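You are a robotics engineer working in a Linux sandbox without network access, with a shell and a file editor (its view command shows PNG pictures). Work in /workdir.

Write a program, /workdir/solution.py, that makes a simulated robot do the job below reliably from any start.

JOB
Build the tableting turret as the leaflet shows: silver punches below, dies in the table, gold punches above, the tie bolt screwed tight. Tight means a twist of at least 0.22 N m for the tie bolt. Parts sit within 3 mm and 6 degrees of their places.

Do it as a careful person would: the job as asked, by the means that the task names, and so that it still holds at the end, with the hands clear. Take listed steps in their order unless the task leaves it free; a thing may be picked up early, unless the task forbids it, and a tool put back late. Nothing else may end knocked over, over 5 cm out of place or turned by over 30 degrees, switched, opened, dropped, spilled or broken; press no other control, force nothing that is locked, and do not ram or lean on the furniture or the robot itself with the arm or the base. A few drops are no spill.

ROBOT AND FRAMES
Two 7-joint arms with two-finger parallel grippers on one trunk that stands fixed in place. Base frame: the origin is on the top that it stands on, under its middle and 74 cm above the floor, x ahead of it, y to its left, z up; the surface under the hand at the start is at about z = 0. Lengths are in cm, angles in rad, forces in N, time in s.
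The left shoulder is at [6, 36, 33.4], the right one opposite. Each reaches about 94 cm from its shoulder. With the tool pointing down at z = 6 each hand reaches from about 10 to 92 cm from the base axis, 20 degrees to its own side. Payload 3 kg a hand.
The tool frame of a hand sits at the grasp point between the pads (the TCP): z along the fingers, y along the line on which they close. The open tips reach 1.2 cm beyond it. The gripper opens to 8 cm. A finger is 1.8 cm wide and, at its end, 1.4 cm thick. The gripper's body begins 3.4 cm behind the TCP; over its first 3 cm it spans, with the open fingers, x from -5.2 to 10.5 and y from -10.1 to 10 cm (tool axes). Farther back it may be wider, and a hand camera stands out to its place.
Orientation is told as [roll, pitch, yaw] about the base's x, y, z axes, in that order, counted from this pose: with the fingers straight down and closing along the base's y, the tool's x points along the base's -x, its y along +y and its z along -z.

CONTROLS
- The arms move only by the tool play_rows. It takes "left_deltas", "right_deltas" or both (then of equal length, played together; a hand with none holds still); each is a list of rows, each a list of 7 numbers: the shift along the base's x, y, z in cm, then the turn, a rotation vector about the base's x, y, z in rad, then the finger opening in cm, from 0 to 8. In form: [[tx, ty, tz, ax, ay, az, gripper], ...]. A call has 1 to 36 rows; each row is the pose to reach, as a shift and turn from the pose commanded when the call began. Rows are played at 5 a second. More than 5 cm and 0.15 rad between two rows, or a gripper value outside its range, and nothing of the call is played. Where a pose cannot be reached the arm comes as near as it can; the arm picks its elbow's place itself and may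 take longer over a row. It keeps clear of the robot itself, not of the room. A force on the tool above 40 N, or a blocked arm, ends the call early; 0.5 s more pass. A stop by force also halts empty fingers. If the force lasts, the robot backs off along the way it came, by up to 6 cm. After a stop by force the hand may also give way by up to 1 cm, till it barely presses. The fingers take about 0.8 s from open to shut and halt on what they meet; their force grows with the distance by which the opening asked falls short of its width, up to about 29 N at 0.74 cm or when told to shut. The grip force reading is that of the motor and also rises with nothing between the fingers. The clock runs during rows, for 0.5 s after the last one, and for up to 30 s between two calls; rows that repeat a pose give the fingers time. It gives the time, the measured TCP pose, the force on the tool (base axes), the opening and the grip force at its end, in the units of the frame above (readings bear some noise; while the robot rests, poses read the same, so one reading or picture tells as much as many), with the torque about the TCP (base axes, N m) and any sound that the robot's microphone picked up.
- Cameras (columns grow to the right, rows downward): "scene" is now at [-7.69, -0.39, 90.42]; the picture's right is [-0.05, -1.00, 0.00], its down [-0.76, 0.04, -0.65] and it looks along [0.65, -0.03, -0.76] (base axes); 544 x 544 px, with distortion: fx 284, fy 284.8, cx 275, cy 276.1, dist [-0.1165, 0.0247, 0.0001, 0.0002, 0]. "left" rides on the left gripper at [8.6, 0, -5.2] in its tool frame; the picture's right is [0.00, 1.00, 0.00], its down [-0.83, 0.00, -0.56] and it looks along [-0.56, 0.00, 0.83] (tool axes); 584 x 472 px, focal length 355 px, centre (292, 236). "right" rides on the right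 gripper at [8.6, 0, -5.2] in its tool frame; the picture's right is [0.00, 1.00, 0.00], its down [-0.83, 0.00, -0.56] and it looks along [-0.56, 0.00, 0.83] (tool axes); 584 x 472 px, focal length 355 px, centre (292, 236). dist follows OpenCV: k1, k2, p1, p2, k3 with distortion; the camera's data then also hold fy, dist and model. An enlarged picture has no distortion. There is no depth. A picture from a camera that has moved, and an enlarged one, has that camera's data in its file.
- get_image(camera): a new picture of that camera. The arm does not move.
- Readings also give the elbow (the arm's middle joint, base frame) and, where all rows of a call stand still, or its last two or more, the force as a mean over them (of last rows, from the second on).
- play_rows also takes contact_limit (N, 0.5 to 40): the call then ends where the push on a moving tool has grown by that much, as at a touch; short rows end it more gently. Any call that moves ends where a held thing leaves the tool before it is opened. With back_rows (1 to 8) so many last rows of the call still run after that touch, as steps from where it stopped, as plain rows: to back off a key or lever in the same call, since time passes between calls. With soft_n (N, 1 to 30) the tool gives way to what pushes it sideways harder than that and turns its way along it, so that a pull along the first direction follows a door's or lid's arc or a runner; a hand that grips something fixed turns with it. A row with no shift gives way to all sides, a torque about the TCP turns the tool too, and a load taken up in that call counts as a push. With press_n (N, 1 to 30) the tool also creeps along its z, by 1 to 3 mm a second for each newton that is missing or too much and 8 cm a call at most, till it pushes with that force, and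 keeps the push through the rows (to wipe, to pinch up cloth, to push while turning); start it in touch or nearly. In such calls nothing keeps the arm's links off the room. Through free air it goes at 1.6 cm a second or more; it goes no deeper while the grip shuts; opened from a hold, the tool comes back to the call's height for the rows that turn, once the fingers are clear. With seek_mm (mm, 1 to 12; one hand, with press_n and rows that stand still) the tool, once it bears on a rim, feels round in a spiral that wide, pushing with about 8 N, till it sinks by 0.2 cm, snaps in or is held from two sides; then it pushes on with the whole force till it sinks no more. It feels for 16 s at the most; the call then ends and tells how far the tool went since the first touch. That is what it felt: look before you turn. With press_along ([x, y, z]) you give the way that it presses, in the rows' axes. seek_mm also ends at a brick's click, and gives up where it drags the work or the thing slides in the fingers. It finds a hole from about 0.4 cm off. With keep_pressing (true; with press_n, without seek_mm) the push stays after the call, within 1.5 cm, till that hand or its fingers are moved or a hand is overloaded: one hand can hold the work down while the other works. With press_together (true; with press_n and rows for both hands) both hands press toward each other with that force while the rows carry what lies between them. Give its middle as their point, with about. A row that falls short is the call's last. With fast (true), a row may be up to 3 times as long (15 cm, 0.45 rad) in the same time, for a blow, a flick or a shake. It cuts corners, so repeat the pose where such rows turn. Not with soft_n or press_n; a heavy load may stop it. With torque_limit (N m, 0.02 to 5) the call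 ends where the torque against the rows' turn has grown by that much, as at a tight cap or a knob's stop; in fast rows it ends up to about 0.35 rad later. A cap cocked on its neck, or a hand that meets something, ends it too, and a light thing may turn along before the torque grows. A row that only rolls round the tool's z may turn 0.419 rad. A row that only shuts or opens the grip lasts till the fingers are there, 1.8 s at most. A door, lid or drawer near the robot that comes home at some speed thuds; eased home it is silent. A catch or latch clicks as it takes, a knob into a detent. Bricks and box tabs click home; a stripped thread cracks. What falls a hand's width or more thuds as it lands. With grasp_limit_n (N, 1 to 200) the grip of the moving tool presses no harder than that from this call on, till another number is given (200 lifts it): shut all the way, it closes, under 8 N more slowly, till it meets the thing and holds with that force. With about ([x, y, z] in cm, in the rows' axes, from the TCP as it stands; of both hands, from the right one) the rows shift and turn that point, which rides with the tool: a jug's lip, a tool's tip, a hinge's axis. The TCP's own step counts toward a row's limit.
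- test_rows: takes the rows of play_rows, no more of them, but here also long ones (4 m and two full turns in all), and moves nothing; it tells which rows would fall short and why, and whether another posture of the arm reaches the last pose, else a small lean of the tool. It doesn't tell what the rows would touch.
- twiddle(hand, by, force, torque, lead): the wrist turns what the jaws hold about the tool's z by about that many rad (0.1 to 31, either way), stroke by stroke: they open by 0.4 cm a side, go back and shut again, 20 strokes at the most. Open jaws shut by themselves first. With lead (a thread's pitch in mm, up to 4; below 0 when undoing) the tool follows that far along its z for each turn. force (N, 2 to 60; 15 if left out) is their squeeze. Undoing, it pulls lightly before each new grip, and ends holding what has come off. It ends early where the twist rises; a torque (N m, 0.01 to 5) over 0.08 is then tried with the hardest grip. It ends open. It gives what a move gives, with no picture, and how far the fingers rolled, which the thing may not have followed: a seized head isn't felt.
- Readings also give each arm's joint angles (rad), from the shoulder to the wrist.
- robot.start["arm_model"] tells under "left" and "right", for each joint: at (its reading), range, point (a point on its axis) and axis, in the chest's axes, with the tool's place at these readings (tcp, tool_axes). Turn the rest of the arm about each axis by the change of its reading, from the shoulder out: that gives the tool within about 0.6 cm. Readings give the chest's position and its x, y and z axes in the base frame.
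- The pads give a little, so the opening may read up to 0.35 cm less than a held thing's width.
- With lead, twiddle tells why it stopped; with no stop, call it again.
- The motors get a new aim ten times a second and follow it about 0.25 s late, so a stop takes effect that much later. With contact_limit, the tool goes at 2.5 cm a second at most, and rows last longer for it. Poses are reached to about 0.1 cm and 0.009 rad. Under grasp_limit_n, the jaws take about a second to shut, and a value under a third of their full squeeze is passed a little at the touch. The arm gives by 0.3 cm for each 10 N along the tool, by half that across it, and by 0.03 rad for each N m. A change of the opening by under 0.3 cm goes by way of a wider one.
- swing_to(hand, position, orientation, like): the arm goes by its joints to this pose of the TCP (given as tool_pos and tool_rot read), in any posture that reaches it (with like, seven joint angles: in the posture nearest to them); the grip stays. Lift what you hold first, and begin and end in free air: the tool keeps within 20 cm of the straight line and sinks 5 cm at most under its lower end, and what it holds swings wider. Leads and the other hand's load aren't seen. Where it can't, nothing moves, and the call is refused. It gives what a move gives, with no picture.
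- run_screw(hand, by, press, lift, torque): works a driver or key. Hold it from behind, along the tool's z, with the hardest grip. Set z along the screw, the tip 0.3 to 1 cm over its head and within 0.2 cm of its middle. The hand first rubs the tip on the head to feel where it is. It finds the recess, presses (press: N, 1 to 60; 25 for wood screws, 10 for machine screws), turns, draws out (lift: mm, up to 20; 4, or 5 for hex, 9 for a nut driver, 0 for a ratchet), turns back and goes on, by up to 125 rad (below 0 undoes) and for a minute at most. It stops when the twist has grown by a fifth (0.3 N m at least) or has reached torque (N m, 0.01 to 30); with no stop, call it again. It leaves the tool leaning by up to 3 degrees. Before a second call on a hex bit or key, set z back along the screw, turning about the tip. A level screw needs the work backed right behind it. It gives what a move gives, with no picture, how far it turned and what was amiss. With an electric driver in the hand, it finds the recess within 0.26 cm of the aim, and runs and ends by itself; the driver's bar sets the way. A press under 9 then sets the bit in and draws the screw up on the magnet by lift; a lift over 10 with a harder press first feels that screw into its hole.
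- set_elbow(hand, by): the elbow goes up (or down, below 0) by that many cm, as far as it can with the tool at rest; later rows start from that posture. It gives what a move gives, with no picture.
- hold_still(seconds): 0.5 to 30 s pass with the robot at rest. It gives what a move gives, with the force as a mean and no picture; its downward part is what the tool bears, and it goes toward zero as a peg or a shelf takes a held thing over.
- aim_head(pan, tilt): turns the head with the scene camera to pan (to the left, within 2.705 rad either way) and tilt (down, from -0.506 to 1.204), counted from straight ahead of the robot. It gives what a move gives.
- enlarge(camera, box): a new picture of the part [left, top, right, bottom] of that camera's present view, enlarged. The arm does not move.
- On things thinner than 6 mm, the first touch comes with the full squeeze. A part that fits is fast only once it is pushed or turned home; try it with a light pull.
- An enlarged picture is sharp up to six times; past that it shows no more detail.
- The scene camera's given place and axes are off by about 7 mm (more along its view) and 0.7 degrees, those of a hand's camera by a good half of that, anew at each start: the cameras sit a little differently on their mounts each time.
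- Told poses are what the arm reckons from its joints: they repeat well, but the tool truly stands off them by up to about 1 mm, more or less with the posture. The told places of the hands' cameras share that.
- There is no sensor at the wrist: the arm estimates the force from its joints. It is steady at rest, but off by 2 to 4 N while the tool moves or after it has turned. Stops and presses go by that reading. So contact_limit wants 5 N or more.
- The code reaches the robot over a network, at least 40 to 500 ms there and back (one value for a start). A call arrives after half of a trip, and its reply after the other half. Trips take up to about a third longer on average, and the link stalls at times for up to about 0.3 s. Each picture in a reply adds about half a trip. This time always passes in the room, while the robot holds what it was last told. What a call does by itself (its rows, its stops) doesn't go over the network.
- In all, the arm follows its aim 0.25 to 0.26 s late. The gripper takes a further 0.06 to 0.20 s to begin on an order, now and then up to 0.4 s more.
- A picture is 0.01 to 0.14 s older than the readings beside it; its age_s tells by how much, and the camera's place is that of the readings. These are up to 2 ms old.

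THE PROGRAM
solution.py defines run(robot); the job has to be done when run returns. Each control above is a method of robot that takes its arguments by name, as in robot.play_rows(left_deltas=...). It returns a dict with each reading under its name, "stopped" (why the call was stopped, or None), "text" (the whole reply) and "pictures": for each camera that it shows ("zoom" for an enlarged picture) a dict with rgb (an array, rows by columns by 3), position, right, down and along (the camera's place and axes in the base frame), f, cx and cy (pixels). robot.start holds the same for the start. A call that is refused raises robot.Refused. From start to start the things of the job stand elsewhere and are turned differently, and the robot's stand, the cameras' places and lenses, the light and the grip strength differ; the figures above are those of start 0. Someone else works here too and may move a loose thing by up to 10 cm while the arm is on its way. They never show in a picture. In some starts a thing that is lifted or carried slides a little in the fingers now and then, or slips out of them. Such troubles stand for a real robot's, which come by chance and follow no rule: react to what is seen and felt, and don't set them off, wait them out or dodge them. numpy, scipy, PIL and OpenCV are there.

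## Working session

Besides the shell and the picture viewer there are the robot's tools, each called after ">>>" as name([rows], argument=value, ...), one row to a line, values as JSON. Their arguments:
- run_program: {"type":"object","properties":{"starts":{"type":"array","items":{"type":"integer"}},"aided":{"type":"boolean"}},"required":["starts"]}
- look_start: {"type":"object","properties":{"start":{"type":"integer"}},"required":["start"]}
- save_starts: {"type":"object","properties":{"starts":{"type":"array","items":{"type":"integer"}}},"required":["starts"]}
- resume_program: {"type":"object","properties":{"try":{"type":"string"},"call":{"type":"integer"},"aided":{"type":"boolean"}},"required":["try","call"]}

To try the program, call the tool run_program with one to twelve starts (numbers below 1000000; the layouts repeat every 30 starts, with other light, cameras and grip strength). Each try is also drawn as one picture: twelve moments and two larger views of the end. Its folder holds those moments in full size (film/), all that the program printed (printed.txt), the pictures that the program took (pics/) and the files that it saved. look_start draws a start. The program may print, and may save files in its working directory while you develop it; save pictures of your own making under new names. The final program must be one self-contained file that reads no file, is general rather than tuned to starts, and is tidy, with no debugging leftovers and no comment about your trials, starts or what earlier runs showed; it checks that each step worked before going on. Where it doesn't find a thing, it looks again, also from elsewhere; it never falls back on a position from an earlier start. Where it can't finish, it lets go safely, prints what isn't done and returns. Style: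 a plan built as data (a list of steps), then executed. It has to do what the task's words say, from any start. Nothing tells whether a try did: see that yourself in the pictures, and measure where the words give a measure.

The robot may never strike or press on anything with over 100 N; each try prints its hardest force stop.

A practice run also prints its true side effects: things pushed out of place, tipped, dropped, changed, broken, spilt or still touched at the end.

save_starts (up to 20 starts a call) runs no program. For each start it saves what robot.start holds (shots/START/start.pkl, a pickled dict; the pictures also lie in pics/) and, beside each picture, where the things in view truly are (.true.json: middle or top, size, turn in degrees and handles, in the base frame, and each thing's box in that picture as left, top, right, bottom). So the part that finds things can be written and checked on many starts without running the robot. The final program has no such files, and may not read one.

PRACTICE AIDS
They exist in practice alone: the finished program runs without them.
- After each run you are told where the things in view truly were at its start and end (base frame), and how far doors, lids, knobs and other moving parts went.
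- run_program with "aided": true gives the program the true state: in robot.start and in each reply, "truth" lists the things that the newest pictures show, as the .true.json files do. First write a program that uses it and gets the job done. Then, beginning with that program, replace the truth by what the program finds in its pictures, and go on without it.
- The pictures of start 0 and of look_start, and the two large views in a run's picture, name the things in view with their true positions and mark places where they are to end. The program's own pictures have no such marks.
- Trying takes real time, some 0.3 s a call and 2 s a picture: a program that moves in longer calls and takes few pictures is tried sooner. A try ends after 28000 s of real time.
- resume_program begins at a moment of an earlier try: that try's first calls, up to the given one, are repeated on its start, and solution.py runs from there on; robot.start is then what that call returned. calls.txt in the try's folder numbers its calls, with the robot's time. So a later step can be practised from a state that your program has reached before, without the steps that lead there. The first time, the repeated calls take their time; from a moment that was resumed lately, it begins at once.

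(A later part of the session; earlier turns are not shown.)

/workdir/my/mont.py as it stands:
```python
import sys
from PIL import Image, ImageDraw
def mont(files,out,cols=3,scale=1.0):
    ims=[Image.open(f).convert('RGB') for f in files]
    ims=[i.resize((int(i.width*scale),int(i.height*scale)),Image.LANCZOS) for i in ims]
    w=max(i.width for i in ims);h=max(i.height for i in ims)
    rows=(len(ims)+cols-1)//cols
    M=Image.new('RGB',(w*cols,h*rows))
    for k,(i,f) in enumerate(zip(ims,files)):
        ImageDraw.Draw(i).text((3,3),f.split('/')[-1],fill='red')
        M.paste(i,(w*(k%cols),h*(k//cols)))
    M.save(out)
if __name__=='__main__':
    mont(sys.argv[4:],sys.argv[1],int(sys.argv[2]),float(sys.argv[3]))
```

View /workdir/my/m.png

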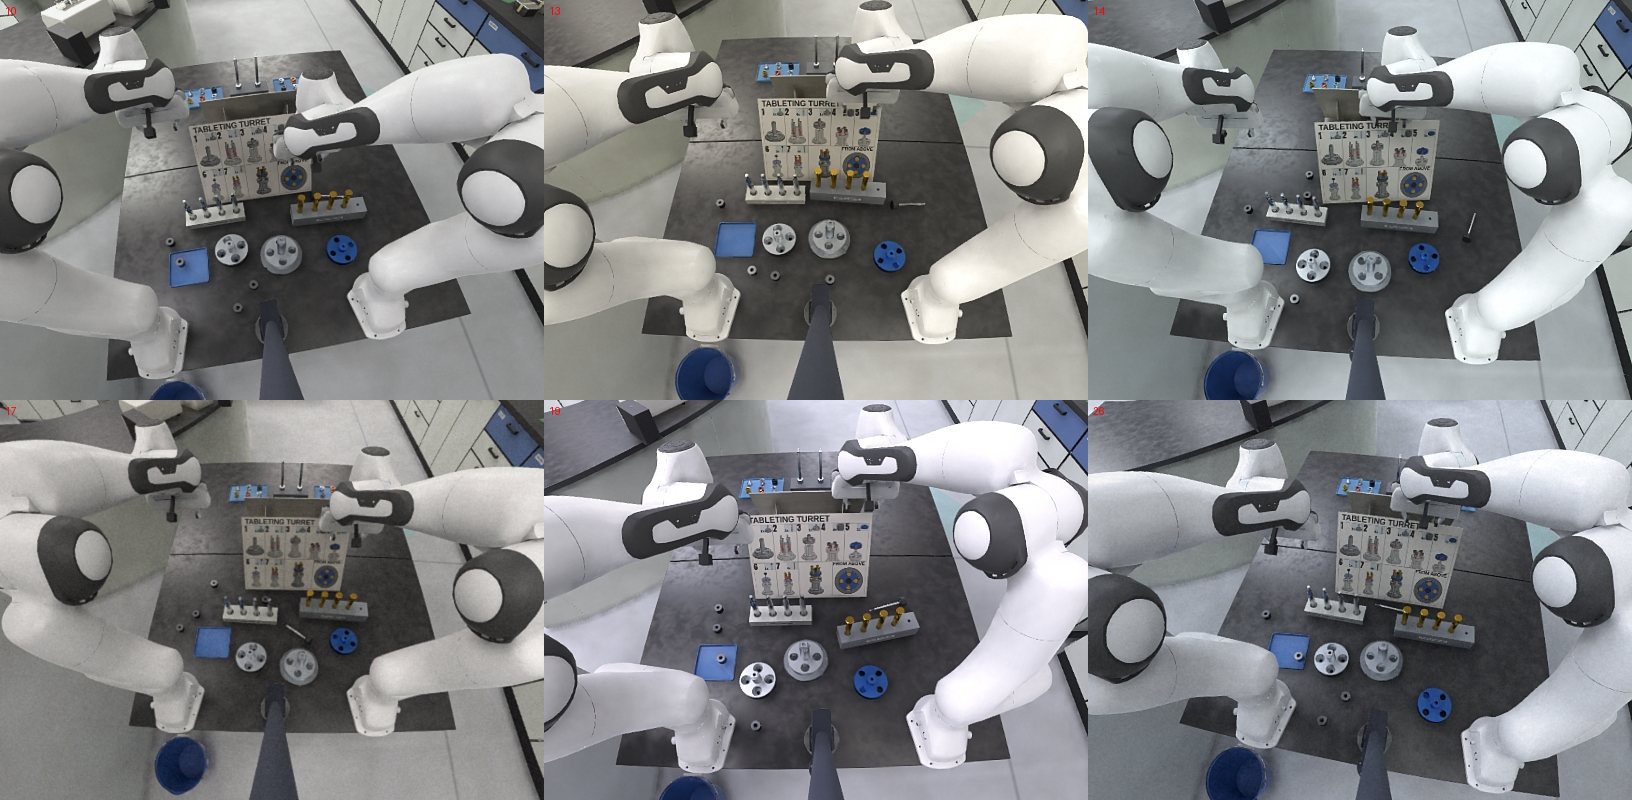

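```bash
mkdir -p /workdir/src; cd /workdir; cat > src/a_head.py <<'E'
"""Builds the tableting turret: lower punches, die table, dies, guide, tie bolt, upper punches.

Lengths are in cm and angles in rad. A pose is a 4 x 4 matrix in the base frame. A part's own
frame stands at the middle of its underside, with z up as it sits in the finished turret.
"""
from dataclasses import dataclass, field

import cv2
import numpy as np
from scipy import ndimage
from scipy.optimize import least_squares
from scipy.spatial.transform import Rotation

X, Y, Z = np.eye(3)
QUARTER = np.pi / 2


class Trouble(Exception):
    """A step did not work out and may be tried again."""


# ---------------------------------------------------------------- poses

def unit(v):
    return v / np.maximum(np.linalg.norm(v, axis=-1, keepdims=True), 1e-12)


def pose(position=(0, 0, 0), axes=np.eye(3)):
    T = np.eye(4)
    T[:3, :3], T[:3, 3] = axes, position
    return T


def turn(rotvec):
    return pose(axes=Rotation.from_rotvec(rotvec).as_matrix())


def rotvec(T):
    return Rotation.from_matrix(T[:3, :3]).as_rotvec()


def apply(T, points):
    """Points (n x 3) carried by one pose or by a stack of poses."""
    return np.asarray(points, float) @ np.swapaxes(T[..., :3, :3], -1, -2) + T[..., None, :3, 3]


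def heading(T):
    return np.arctan2(T[1, 0], T[0, 0])


def lean(T):
    return np.arccos(np.clip(T[2, 2], -1, 1))


def wrap(angle, period=2 * np.pi):
    return (angle + period / 2) % period - period / 2


def around(count):
    return np.arange(count) * 2 * np.pi / count


inv = np.linalg.inv
norm = np.linalg.norm
DOWN = pose(axes=np.diag([-1.0, 1.0, -1.0]))


E
cat > src/c_kin.py <<'E'
# ---------------------------------------------------------------- the arm's geometry

# Balls (link, x, y, z, radius) that fill the right arm at zero joint angles, from its shoulder.
ARM_BALLS = np.array([
    (0, 0, -7, 0, 6), (0, 0, -3, -7, 6), (0, 0, 0, -14, 5.7),
    (1, 0, 7, 0, 6), (1, 0, 3, 7, 6), (1, 0, 0, 13, 5.8), (1, 0, 0, 17.5, 5.7),
    (2, 0, 0, 22, 5.7), (2, 3.5, 2.5, 27, 6.2), (2, 8.25, 6, 31.6, 5.5), (2, 8.25, 2, 31.6, 5.7),
    (3, 8.25, -6, 31.6, 5.5), (3, 8.25, -2, 31.6, 5.7), (3, 3.5, -2.5, 36.5, 6.2), (3, 0, 0, 42, 5.7),
    (4, 0, 0, 46.5, 5.7), (4, 0, 2.5, 51, 5.2), (4, 0, 6.5, 56, 4), (4, 0, 8, 61, 4),
    (4, 0, 8.5, 66, 4.4), (4, 0, 8, 70, 5), (4, 0, 4, 70, 5),
    (5, 0, 0, 70, 5), (5, -4.5, 0, 69, 5.5), (5, -8.8, 0, 66.2, 4.8), (5, -8.8, 0, 71, 4.8)])
FOREARM = ARM_BALLS[:, 0] >= 4

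# Balls (x, y, z, radius) in the tool frame: the gripper's body, its camera and the flange.
HAND_BALLS = np.array(
    [(x, y, -4.4, 1.0) for x in (-1.3, 0, 1.3) for y in np.linspace(-9.2, 9.2, 15)]
    + [(x, y, -7.2, 2.2) for x in (-1.0, 1.0) for y in np.linspace(-8.2, 8.2, 8)]
    + [(0, y, -9.6, 2.8) for y in (-7.4, -4, 4, 7.4)]
    + [(x, y, z, 1.0) for x, z in ((7.6, -5.8), (9.6, -4.8), (8.8, -7.8), (10.8, -6.6)) for y in (-1.4, 1.4)]
    + [(5, 0, -9, 1.5), (7.5, 0, -8.5, 1.5), (-4, 0, -7, 1.3), (-4.5, 0, -9.5, 1.6)]
    + [(0, 0, -11.5, 4.6), (0, 0, -15.5, 4.7), (-6.2, 0, -12.8, 2.8)])


def finger_balls(opening):
    """Balls that fill both fingers at this opening."""
    one = ([(x, y, z, 0.35) for x in (-0.55, 0.55) for y in (0.35, 1.05) for z in (0.85, 0.1, -0.65)]
           + [(x, y, z, 0.6) for x in (-0.45, 0.45) for y, z in ((1.4, -1.6), (2.0, -2.7))])
    return np.array([(x, side * (y + opening / 2), z, r) for x, y, z, r in one for side in (-1, 1)])


class Kinematics:
    """Forward and inverse kinematics of one arm, for many postures at once."""

    def __init__(self, model, chest):
        self.at = np.array(model["at"])
        self.low, self.high = np.array(model["range"]).T + [[0.05], [-0.05]]
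        self.low[3] = 0.56                      # the elbow stays bent the same way
        self.axis = unit(np.array(model["axis"]))
        self.point = np.array(model["point"]) + chest
        self.shoulder = self.point[0]
        self.side = np.sign(self.shoulder[1])
        axes = Rotation.from_matrix(np.array(model["tool_axes"]).T).as_matrix()
        self.tcp = pose(np.array(model["tcp"]) + chest, axes)
        self.skew = np.cross(np.eye(3), self.axis[:, None])
        self.link = ARM_BALLS[:, 0].astype(int)
        upright = ARM_BALLS[:, 1:4] * [1, -self.side, 1] + self.shoulder
        self.centres = apply(inv(self.chain(np.zeros((1, 7)))[0, self.link]), upright[:, None])

    def chain(self, q):
        """How each link has moved since the model's readings: postures x 7 x 4 x 4."""
        angle = (q - self.at)[..., None, None]
        R = np.eye(3) + np.sin(angle) * self.skew + (1 - np.cos(angle)) * (self.skew @ self.skew)
        T = np.zeros(R.shape[:2] + (4, 4))
        T[..., :3, :3], T[..., 3, 3] = R, 1
        T[..., :3, 3] = self.point - (R @ self.point[..., None])[..., 0]
        for i in range(1, 7):
            T[:, i] = T[:, i - 1] @ T[:, i]
        return T

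    def tool(self, q):
        return self.chain(q)[:, 6] @ self.tcp

    def balls(self, q):
        return apply(self.chain(q)[:, self.link], self.centres)[:, :, 0]

    def solve(self, goals, swivel=0.0, like=None):
        """Postures for these tool poses with the elbow swung outward by swivel, and which of them hold."""
        goals = np.asarray(goals)
        swivel = np.broadcast_to(swivel, len(goals))
        if like is None:
            q = np.tile([0, 0.2, 0, 1.9, 0, 1.0, 0], (len(goals), 1))
            way = goals[:, :3, 3] - 20 * goals[:, :3, 2] - self.shoulder
            q[:, 0] = np.arctan2(way[:, 1], way[:, 0]) * self.axis[0, 2]
        else:
            q = np.array(np.broadcast_to(like, (len(goals), 7)))
        busy = np.arange(len(goals))
        for _ in range(30):
            T = self.chain(q[busy])
            tool = T[:, 6] @ self.tcp
            axes = (T[:, :6, :3, :3] @ self.axis[:6, :, None])[..., 0]
            arms = tool[:, None, :3, 3] - apply(T[:, :6], self.point[:6, None])[:, :, 0]
            miss = np.hstack([(goals[busy, :3, 3] - tool[:, :3, 3]) / 30, goals[busy, :3, 2] - tool[:, :3, 2],
                              (-self.side * np.sin(swivel[busy]) - axes[:, 3, 2])[:, None]])
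            tip = np.cross(axes, axes[:, 3:4])[..., 2:] * (np.arange(6) < 3)[:, None]
            J = np.concatenate([np.cross(axes, arms) / 30, np.cross(axes, tool[:, None, :3, 2]), tip], axis=2)
            step = np.linalg.solve(J @ J.transpose(0, 2, 1) + 3e-4 * np.eye(6), J @ miss[..., None])[..., 0]
            step /= np.maximum(1, np.abs(step).max(axis=1, keepdims=True) / 0.4)
            q[busy, :6] = np.clip(q[busy, :6] + step, self.low[:6], self.high[:6])
            busy = busy[norm(miss, axis=1) > 5e-4]
            if not len(busy):
                break
        T = self.chain(q)
        have, want = (T[:, 6] @ self.tcp)[:, :3, 0], goals[:, :3, 0]
        roll = np.arctan2((np.cross(have, want) * (T[:, 6, :3, :3] @ self.axis[6])).sum(1), (have * want).sum(1))
        middle = (self.low[6] + self.high[6]) / 2
        q[:, 6] = middle + wrap(q[:, 6] + roll - middle)
        ok = (q[:, 6] > self.low[6]) & (q[:, 6] < self.high[6])
        ok[busy] = False
        return q, ok


E
cat > my/t1.py <<'E'
exec(open('src/a_head.py').read()+open('src/c_kin.py').read())
import pickle,time
ims=[]
for s in (1,0):
    S=pickle.load(open(f'shots/{s}/start.pkl','rb'));c=S['pictures']['scene'];im=cv2.resize(c['rgb'],None,fx=2,fy=2,interpolation=cv2.INTER_CUBIC)
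    for h in('left','right'):
        k=Kinematics(S['arm_model'][h],S['chest position']);q=np.array([S[h+'_joint angles']])
        P=np.vstack([k.balls(q)[0],apply(k.tool(q)[0],HAND_BALLS[:,:3])]);r=np.r_[ARM_BALLS[:,4],HAND_BALLS[:,3]]
        Q=(P-c['position'])@np.array([c['right'],c['down'],c['along']]).T;u=Q[:,:2]/Q[:,2:];r2=(u**2).sum(1,keepdims=True);u=u*(1+c['dist'][0]*r2+c['dist'][1]*r2**2)*c['f']+[c['cx'],c['cy']]
        for a,b,z in zip(u,r,Q[:,2]): cv2.circle(im,(int(a[0]*2),int(a[1]*2)),int(2*b*c['f']/z),(255,0,0),1)
        G=[pose([50,0,10])@turn(Z*a)@turn(Y*b)@DOWN for a in around(24) for b in np.linspace(-1.5,1.5,21)]
        t=time.time();qq,ok=k.solve(G,0.4);print(time.time()-t,ok.mean(),np.abs(k.tool(qq[ok])-np.array(G)[ok]).max(),qq[10],k.balls(qq[10:11])[0,10], k.tool(np.zeros((1,7)))[0].round(2))
    ims.append(im[:800])
cv2.imwrite('my/m.png',np.hstack(ims)[...,::-1])
E
python3 my/t1.py
```

```text
0.03457975387573242 0.7777777777777778 0.006295212196143041 [-0.08986043  0.59435302  0.7689385   2.11489108 -0.66120098  0.68690684
  1.12728718] [28.01243297 30.78323876 57.04017633] [[  1.     0.     0.    -2.79]
 [ -0.     1.    -0.    36.01]
 [ -0.     0.     1.   124.11]
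 [  0.     0.     0.     1.  ]]
0.03591322898864746 0.7777777777777778 0.004388917655591129 [-0.08989471  0.59463102  0.76878735  2.11447087 -0.6612292   0.68705692
  1.12712455] [ 28.0183303  -30.78060037  57.0337173 ] [[  1.    -0.    -0.    -2.79]
 [  0.     1.     0.   -35.99]
 [  0.    -0.     1.   124.1 ]
 [  0.     0.     0.     1.  ]]
0.038964033126831055 0.7777777777777778 0.01635056062270479 [-0.09006096  0.594418    0.76891866  2.11532959 -0.66163776  0.68661344
  1.12766005] [28.02690532 30.78581784 57.04681961] [[  1.    -0.    -0.    -2.81]
 [  0.     1.    -0.    36.  ]
 [  0.     0.     1.   124.11]
 [  0.     0.     0.     1.  ]]
0.026892900466918945 0.7777777777777778 0.009882845027902931 [-0.08973814  0.59455517  0.76864413  2.1151012  -0.66131739  0.68668972
  1.12751132] [ 28.0296312  -30.78075816  57.04332496] [[  1.     0.    -0.    -2.79]
 [ -0.     1.    -0.   -36.  ]
 [  0.     0.     1.   124.11]
 [  0.     0.     0.     1.  ]]
```

View /workdir/my/m.png

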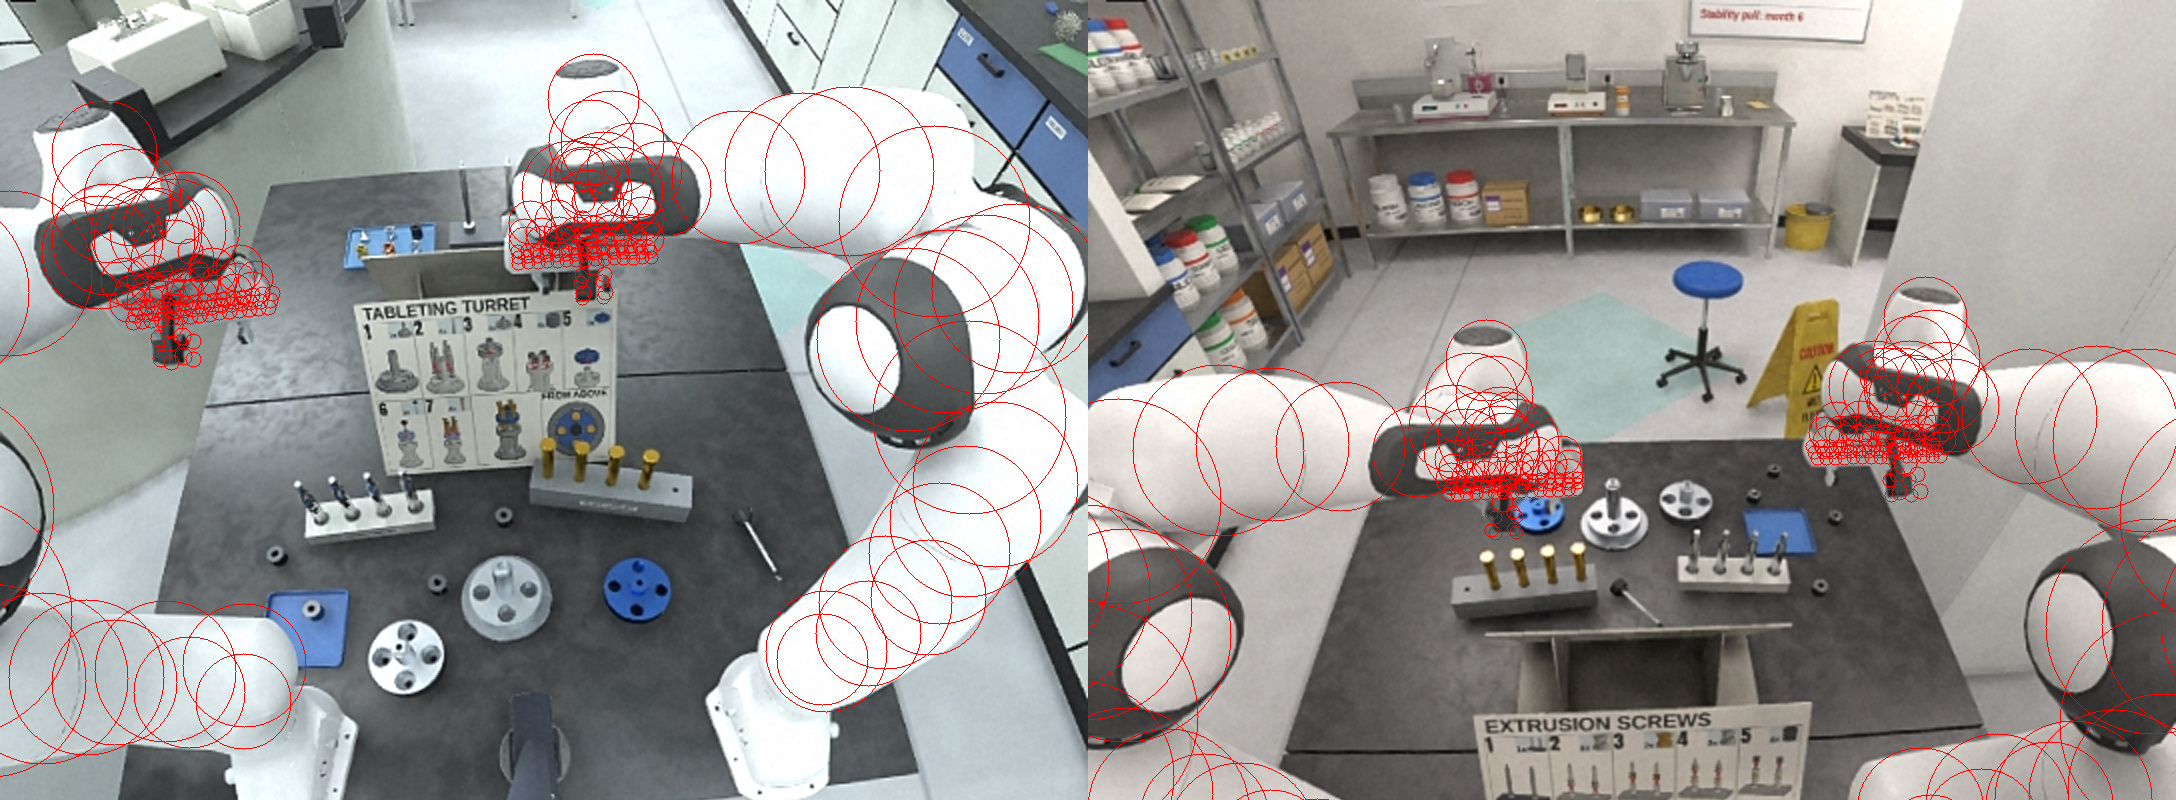

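```bash
cd /workdir; cat src/a_head.py src/c_kin.py - > solution.py <<'E'
import pickle
def run(robot):
    S=robot.start; st=[S]; log=[]
    K={h:Kinematics(S['arm_model'][h],S['chest position']) for h in('left','right')}
    def tool(h): return pose(st[0][h+'_tool_pos'],Rotation.from_euler('xyz',st[0][h+'_tool_rot']).as_matrix())@DOWN
    def cam(p): return pose(p['position'],np.array([p['right'],p['down'],p['along']]).T)
    M={h:inv(tool(h))@cam(S['pictures'][h]) for h in K}
    def swing(h,G):
        q,ok=K[h].solve([G])
        if not ok[0]: print('no ik',h,G[:3,3]); return False
        try: st[0]=robot.swing_to(hand=h,position=G[:3,3].tolist(),orientation=Rotation.from_matrix((G@DOWN)[:3,:3]).as_euler('xyz').tolist(),like=q[0].tolist())
        except robot.Refused as e: print('refused',h,G[:3,3],e); return False
        print(st[0]['time'],h,G[:3,3].round(1),(tool(h)-G)[:3,3].round(2),rotvec(tool(h)@inv(G)).round(3),(st[0][h+'_joint angles']-q[0]).round(2),st[0]['stopped'],[l for l in st[0]['text'].split('\n') if not l.startswith(('left','right','time','chest','head'))])
        return True
    def look(h,C,yaw,tilt,tag):
        # tilt: camera's lean from straight down, toward the fingers
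        R=(turn(Z*yaw)@turn(Y*(0.595-tilt))@DOWN)[:3,:3]
        if swing(h,pose(np.array(C)-R@M[h][:3,3],R)):
            r=robot.get_image(camera=h); log.append(dict(tag=tag,cam=h,pic=r['pictures'][h],truth=r['truth'],tool=tool(h),q={a:st[0][a+'_joint angles'] for a in K}))
    B=[t for t in S['truth'] if t['name']=='turret base'][0]['centre']; far=B[0]>50
    for h in K: swing(h,pose([42,K[h].side*52,45])@DOWN)
    r=robot.get_image(camera='scene'); log.append(dict(tag='scene',cam='scene',pic=r['pictures']['scene'],truth=r['truth']))
    for h in K:
        s=K[h].side
        look(h,[52,s*20,55],-s*0.3,0,'mid')
        rack=np.mean([t['centre'] for t in S['truth'] if t['name']==('upper punch' if (h=='left')==far else 'lower punch')],0)
        az=np.arctan2(rack[1]-s*36,rack[0]-6)
        for d,tilt in((1.5,0.5),(0,0.3),(-1.5,0.6),(-3.0,0.35)):
            yaw=az+s*d; D=32
            look(h,[rack[0]-D*np.sin(tilt)*np.cos(yaw),rack[1]-D*np.sin(tilt)*np.sin(yaw),10+D*np.cos(tilt)],yaw,tilt,'cal')
        if far: look(h,[76,s*24,50],-s*np.pi,0,'zone')
        else:
            swing(h,pose([42,s*32,45])@DOWN)
            look(h,[24,s*14,50],-s*0.9,0,'zone')
            look(h,[30,s*14,45],-s*2.6,0.6,'pole')
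        swing(h,pose([42,s*52,45])@DOWN)
    G=pose([50,-40,35])@DOWN; swing('right',G)
    for i in range(5):
        T=tool('right'); st[0]=robot.play_rows(right_deltas=[[*(G-T)[:3,3],*rotvec(G@inv(T)),8]]*(1 if i<3 else 4)); print(st[0]['time'],(tool('right')-G)[:3,3].round(2),rotvec(tool('right')@inv(G)).round(3))
    pickle.dump(dict(log=log,truth=S['truth']),open('log.pkl','wb'))
E
```

```text
(no output)
```

>>> run_program(starts=[8,14], aided=true)

```text
start 8: the program ran to its end; ended at 54 s after 35 calls; force stops 0; side effects: none; picture: runs/007_start8/film.png
truly, at the start (base frame, cm): turret base middle [75.6, -0.3, 6.6], turned 82.0 degrees; die table middle [75.0, -19.5, 3.9], turned 102.0 degrees; punch guide middle [86.1, 21.8, 2.2], turned -64.0 degrees; lower punch middle [61.6, -35.2, 7.5], turned 89.0 degrees; ring die middle [49.4, -30.0, 1.1], turned 154.0 degrees; upper punch middle [61.0, 3.0, 7.5], turned 90.0 degrees; lower punch middle [61.7, -29.7, 7.5], turned 89.0 degrees; ring die middle [53.5, -13.2, 1.1], turned -114.0 degrees; upper punch middle [61.0, 8.5, 7.5], turned 90.0 degrees; lower punch middle [61.8, -24.2, 7.5], turned 89.0 degrees; ring die middle [72.5, -46.7, 1.1], turned 81.0 degrees; upper punch middle [61.0, 14.0, 7.5], turned 90.0 degrees; lower punch middle [61.9, -18.7, 7.5], turned 89.0 degrees; ring die middle [87.1, -14.1, 1.1], turned -150.0 degrees; upper punch middle [61.0, 19.5, 7.5], turned 90.0 degrees; tie bolt middle [54.3, -1.6, 1.2], turned -174.0 degrees
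truly, at the end (base frame, cm): turret base middle [75.6, -0.3, 6.6], turned 82.0 degrees; die table middle [75.0, -19.5, 3.9], turned 102.0 degrees; punch guide middle [86.1, 21.8, 2.2], turned -64.0 degrees; lower punch middle [61.6, -35.2, 7.5], turned 89.0 degrees; ring die middle [49.4, -30.0, 1.1], turned 154.0 degrees; upper punch middle [61.0, 3.0, 7.5], turned 90.0 degrees; lower punch middle [61.7, -29.7, 7.5], turned 89.0 degrees; ring die middle [53.5, -13.2, 1.1], turned -114.0 degrees; upper punch middle [61.0, 8.5, 7.5], turned 90.0 degrees; lower punch middle [61.8, -24.2, 7.5], turned 89.0 degrees; ring die middle [72.5, -46.7, 1.1], turned 81.0 degrees; upper punch middle [61.0, 14.0, 7.5], turned 90.0 degrees; lower punch middle [61.9, -18.7, 7.5], turned 89.0 degrees; ring die middle [87.1, -14.1, 1.1], turned -150.0 degrees; upper punch middle [61.0, 19.5, 7.5], turned 90.0 degrees; tie bolt middle [54.3, -1.6, 1.2], turned -174.0 degrees
2.9 left [42. 52. 45.] [-0.01 -0.03 -0.05] [ 0.     0.002 -0.002] [-0. -0.  0.  0. -0.  0. -0.] None []
5.0 right [ 42. -52.  45.] [ 0.08  0.06 -0.04] [0. 0. 0.] [-0.  0.  0. -0.  0. -0.  0.] None []
8.4 left [56.1 18.8 45.8] [-0.04  0.08  0.02] [-0.002 -0.002  0.001] [-0.05 -0.01  0.07  0.01 -0.01 -0.01  0.01] None []
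11.3 left [57.5  4.9 32.1] [-0.01  0.03  0.03] [ 0.004  0.001 -0.002] [-0.02 -0.    0.03 -0.   -0.01  0.    0.  ] None []
14.3 left [58.6 12.4 33.1] [-0.03  0.11  0.01] [-0.004 -0.004  0.003] [-0.03 -0.01  0.03  0.01 -0.   -0.01  0.  ] None []
17.4 left [64.3 20.  31.2] [-0.05  0.04 -0.  ] [0.003 0.001 0.002] [-0.03 -0.    0.03 -0.   -0.01  0.    0.01] None []
20.0 left [64.6 10.1 32.9] [-0.04  0.04  0.04] [ 0.004 -0.001 -0.002] [-0.1  -0.    0.11  0.   -0.03  0.    0.01] None []
22.1 left [71.7 23.9 40.8] [ 0.   -0.05 -0.01] [ 0.002 -0.002  0.   ] [ 0.02  0.   -0.02  0.   -0.   -0.    0.  ] None []
26.9 left [42. 52. 45.] [0.04 0.01 0.04] [-0.002 -0.003 -0.002] [-0.01 -0.    0.01  0.    0.01 -0.   -0.01] None []
30.1 right [ 56.1 -18.7  45.8] [ 0.04 -0.07  0.03] [-0.002 -0.001 -0.001] [-0.04  0.    0.06 -0.   -0.02  0.    0.01] None []
33.1 right [ 60.1 -20.   32.1] [ 0.01 -0.03 -0.07] [ 0.002  0.005 -0.003] [ 0.07  0.   -0.08 -0.    0.01  0.   -0.  ] None []
36.0 right [ 59.2 -27.3  33. ] [-0.04 -0.06 -0.01] [-0.001 -0.003 -0.001] [ 0.06 -0.   -0.06  0.01  0.01 -0.01 -0.01] None []
39.1 right [ 62.6 -36.2  31.2] [ 0.01 -0.11 -0.01] [-0.003 -0.     0.001] [ 0.06  0.   -0.06  0.    0.   -0.   -0.  ] None []
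41.8 right [ 65.5 -26.9  32.9] [-0.03 -0.08  0.02] [ 0.002  0.004 -0.001] [-0.06 -0.    0.06 -0.   -0.    0.   -0.  ] None []
43.0 right [ 71.7 -24.   40.8] [-0.01 -0.04 -0.  ] [ 0.     0.005 -0.004] [-0.07  0.    0.07 -0.   -0.01  0.01  0.01] None []
47.1 right [ 42. -52.  45.] [ 0.01 -0.1  -0.03] [0.004 0.    0.002] [ 0.    0.   -0.01 -0.   -0.   -0.   -0.  ] None []
48.4 right [ 50. -40.  35.] [ 0.03 -0.03 -0.03] [-0.002  0.002  0.   ] [-0.  0.  0. -0. -0. -0. -0.] None []
49.2 [-0.01 -0.04  0.03] [ 0.    -0.002  0.   ]
50.0 [-0.01 -0.04  0.03] [ 0.    -0.002  0.   ]
50.8 [0.02 0.06 0.03] [ 0.    -0.002  0.   ]
52.2 [ 0.   -0.05 -0.06] [ 0.    -0.002  0.   ]
53.6 [0.03 0.07 0.01] [ 0.002  0.007 -0.   ]

start 14: the program ran to its end; ended at 70 s after 41 calls; force stops 0; side effects: none; picture: runs/007_start14/film.png
truly, at the start (base frame, cm): turret base middle [19.0, -1.0, 6.6], turned 140.0 degrees; die table middle [19.1, 18.3, 3.9], turned -89.0 degrees; punch guide middle [24.6, -19.6, 2.2], turned 102.0 degrees; lower punch middle [39.6, 35.6, 7.5], turned -93.0 degrees; ring die middle [7.4, 23.0, 1.1], turned 82.0 degrees; upper punch middle [39.1, 0.3, 7.5], turned -92.0 degrees; lower punch middle [39.3, 30.1, 7.5], turned -93.0 degrees; ring die middle [47.5, 24.9, 1.1], turned -108.0 degrees; upper punch middle [38.9, -5.1, 7.5], turned -92.0 degrees; lower punch middle [39.0, 24.6, 7.5], turned -93.0 degrees; ring die middle [40.1, 47.1, 1.1], turned 91.0 degrees; upper punch middle [38.7, -10.6, 7.5], turned -92.0 degrees; lower punch middle [38.6, 19.1, 7.5], turned -93.0 degrees; ring die middle [57.5, 25.6, 1.1], turned 134.0 degrees; upper punch middle [38.6, -16.1, 7.5], turned -92.0 degrees; tie bolt middle [38.6,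 -38.3, 1.2], turned -114.0 degrees
truly, at the end (base frame, cm): turret base middle [19.0, -1.0, 6.6], turned 140.0 degrees; die table middle [19.1, 18.3, 3.9], turned -89.0 degrees; punch guide middle [24.6, -19.6, 2.2], turned 102.0 degrees; lower punch middle [39.6, 35.6, 7.5], turned -93.0 degrees; ring die middle [7.4, 23.0, 1.1], turned 82.0 degrees; upper punch middle [39.1, 0.3, 7.5], turned -92.0 degrees; lower punch middle [39.3, 30.1, 7.5], turned -93.0 degrees; ring die middle [47.5, 24.9, 1.1], turned -108.0 degrees; upper punch middle [38.9, -5.1, 7.5], turned -92.0 degrees; lower punch middle [39.0, 24.6, 7.5], turned -93.0 degrees; ring die middle [40.1, 47.1, 1.1], turned 91.0 degrees; upper punch middle [38.7, -10.6, 7.5], turned -92.0 degrees; lower punch middle [38.6, 19.1, 7.5], turned -93.0 degrees; ring die middle [57.5, 25.6, 1.1], turned 134.0 degrees; upper punch middle [38.6, -16.1, 7.5], turned -92.0 degrees; tie bolt middle [38.6, -38.3, 1.2], turned -114.0 degrees
8 45.8] [0.02 0.05 0.  ] [ 0.002 -0.     0.003] [-0.03  0.    0.03 -0.   -0.01  0.    0.01] None []
11.6 left [36.8 20.6 32.1] [-0.04  0.05  0.  ] [ 0.003 -0.002  0.002] [-0.01 -0.    0.01  0.   -0.   -0.    0.  ] None []
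14.8 left [36.6 28.1 33.1] [-0.01  0.04 -0.03] [ 0.001 -0.003 -0.   ] [-0.01 -0.    0.01  0.    0.   -0.   -0.  ] None []
18.2 left [40.9 36.5 31.2] [-0.03  0.    0.04] [-0.    -0.001 -0.001] [ 0.01 -0.   -0.01 -0.   -0.01  0.    0.01] None []
20.8 left [42.9 26.9 32.9] [ 0.02  0.03 -0.03] [ 0.002  0.002 -0.002] [ 0.01  0.   -0.01  0.   -0.01  0.    0.01] None []
26.0 left [42. 32. 45.] [-0.02  0.03  0.04] [ 0.    -0.003  0.002] [-0.01 -0.    0.01  0.    0.   -0.   -0.  ] None []
28.1 left [26.7 10.7 40.8] [0.01 0.04 0.04] [ 0.    -0.004  0.001] [ 0.01 -0.   -0.01  0.   -0.   -0.    0.01] None []
31.3 left [22.5  9.5 39.8] [0.   0.08 0.03] [-0.004 -0.003  0.001] [ 0.   -0.01  0.    0.   -0.   -0.    0.  ] None []
34.6 left [42. 52. 45.] [-0.02  0.08  0.01] [-0.002 -0.002 -0.004] [ 0. -0. -0. -0. -0. -0. -0.] None []
37.3 right [ 56.1 -18.7  45.9] [ 0.04  0.03 -0.01] [-0.001 -0.003 -0.004] [-0.01 -0.    0.01  0.01 -0.   -0.01  0.01] None []
40.4 right [33.8 -2.8 32.2] [ 0.01 -0.01  0.02] [-0.004  0.002  0.001] [-0.06 -0.    0.06 -0.    0.02  0.01 -0.02] None []
43.5 right [36.8 -9.6 33.1] [-0.02 -0.01 -0.02] [ 0.001  0.001 -0.002] [ 0.02 -0.   -0.02  0.   -0.   -0.    0.01] None []
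46.8 right [ 44.4 -15.4  31.3] [-0.01  0.04  0.02] [ 0.003  0.002 -0.   ] [ 0.01 -0.   -0.01 -0.    0.    0.    0.  ] None []
49.5 right [42.  -5.8 33. ] [-0.03  0.04  0.05] [0.004 0.001 0.005] [ 0.02 -0.   -0.02  0.   -0.   -0.   -0.  ] None []
54.6 right [ 42. -32.  45.] [-0.05  0.    0.05] [-0.004 -0.003 -0.   ] [-0.02 -0.    0.02  0.    0.01 -0.   -0.01] None []
56.8 right [ 26.7 -10.6  40.9] [-0.02  0.02 -0.02] [-0.002 -0.004  0.005] [ 0.01 -0.   -0.01  0.   -0.01 -0.    0.  ] None []
59.9 right [22.5 -9.5 39.9] [ 0.01  0.02 -0.02] [-0.002  0.003  0.002] [-0.  0. -0. -0.  0.  0. -0.] None []
63.3 right [ 42. -52.  45.] [ 0.02 -0.01  0.01] [-0.002  0.     0.   ] [-0.02 -0.    0.01  0.    0.   -0.   -0.01] None []
64.6 right [ 50. -40.  35.] [ 0.03 -0.01 -0.02] [-0.005  0.002  0.002] [ 0.    0.    0.    0.   -0.01  0.    0.  ] None []
65.5 [0.   0.02 0.06] [0.005 0.    0.002]
66.3 [-0.07 -0.01 -0.03] [-0.002  0.    -0.005]
67.1 [ 0.06  0.03 -0.07] [0.    0.    0.004]
68.5 [-0.05  0.02  0.04] [ 0.     0.    -0.005]
70.0 [ 0.05 -0.08  0.05] [0.    0.    0.004]
```

```bash
cd /workdir; sed -i "s/^        print(st\[0\]\['time'\],h,G/        if 0: print(st[0]['time'],h,G/; s/for i in range(5):/for i in range(0):/" solution.py; python3 my/mont.py my/m.png 3 1 $(ls runs/007_start8/pics/*.png | grep -v 000_ | sed -n '2p;3p;7p;8p;13p') $(ls runs/007_start14/pics/*.png | grep -v 000_ | sed -n '2p;7p;8p;15p')
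```

```text
(no output)
```

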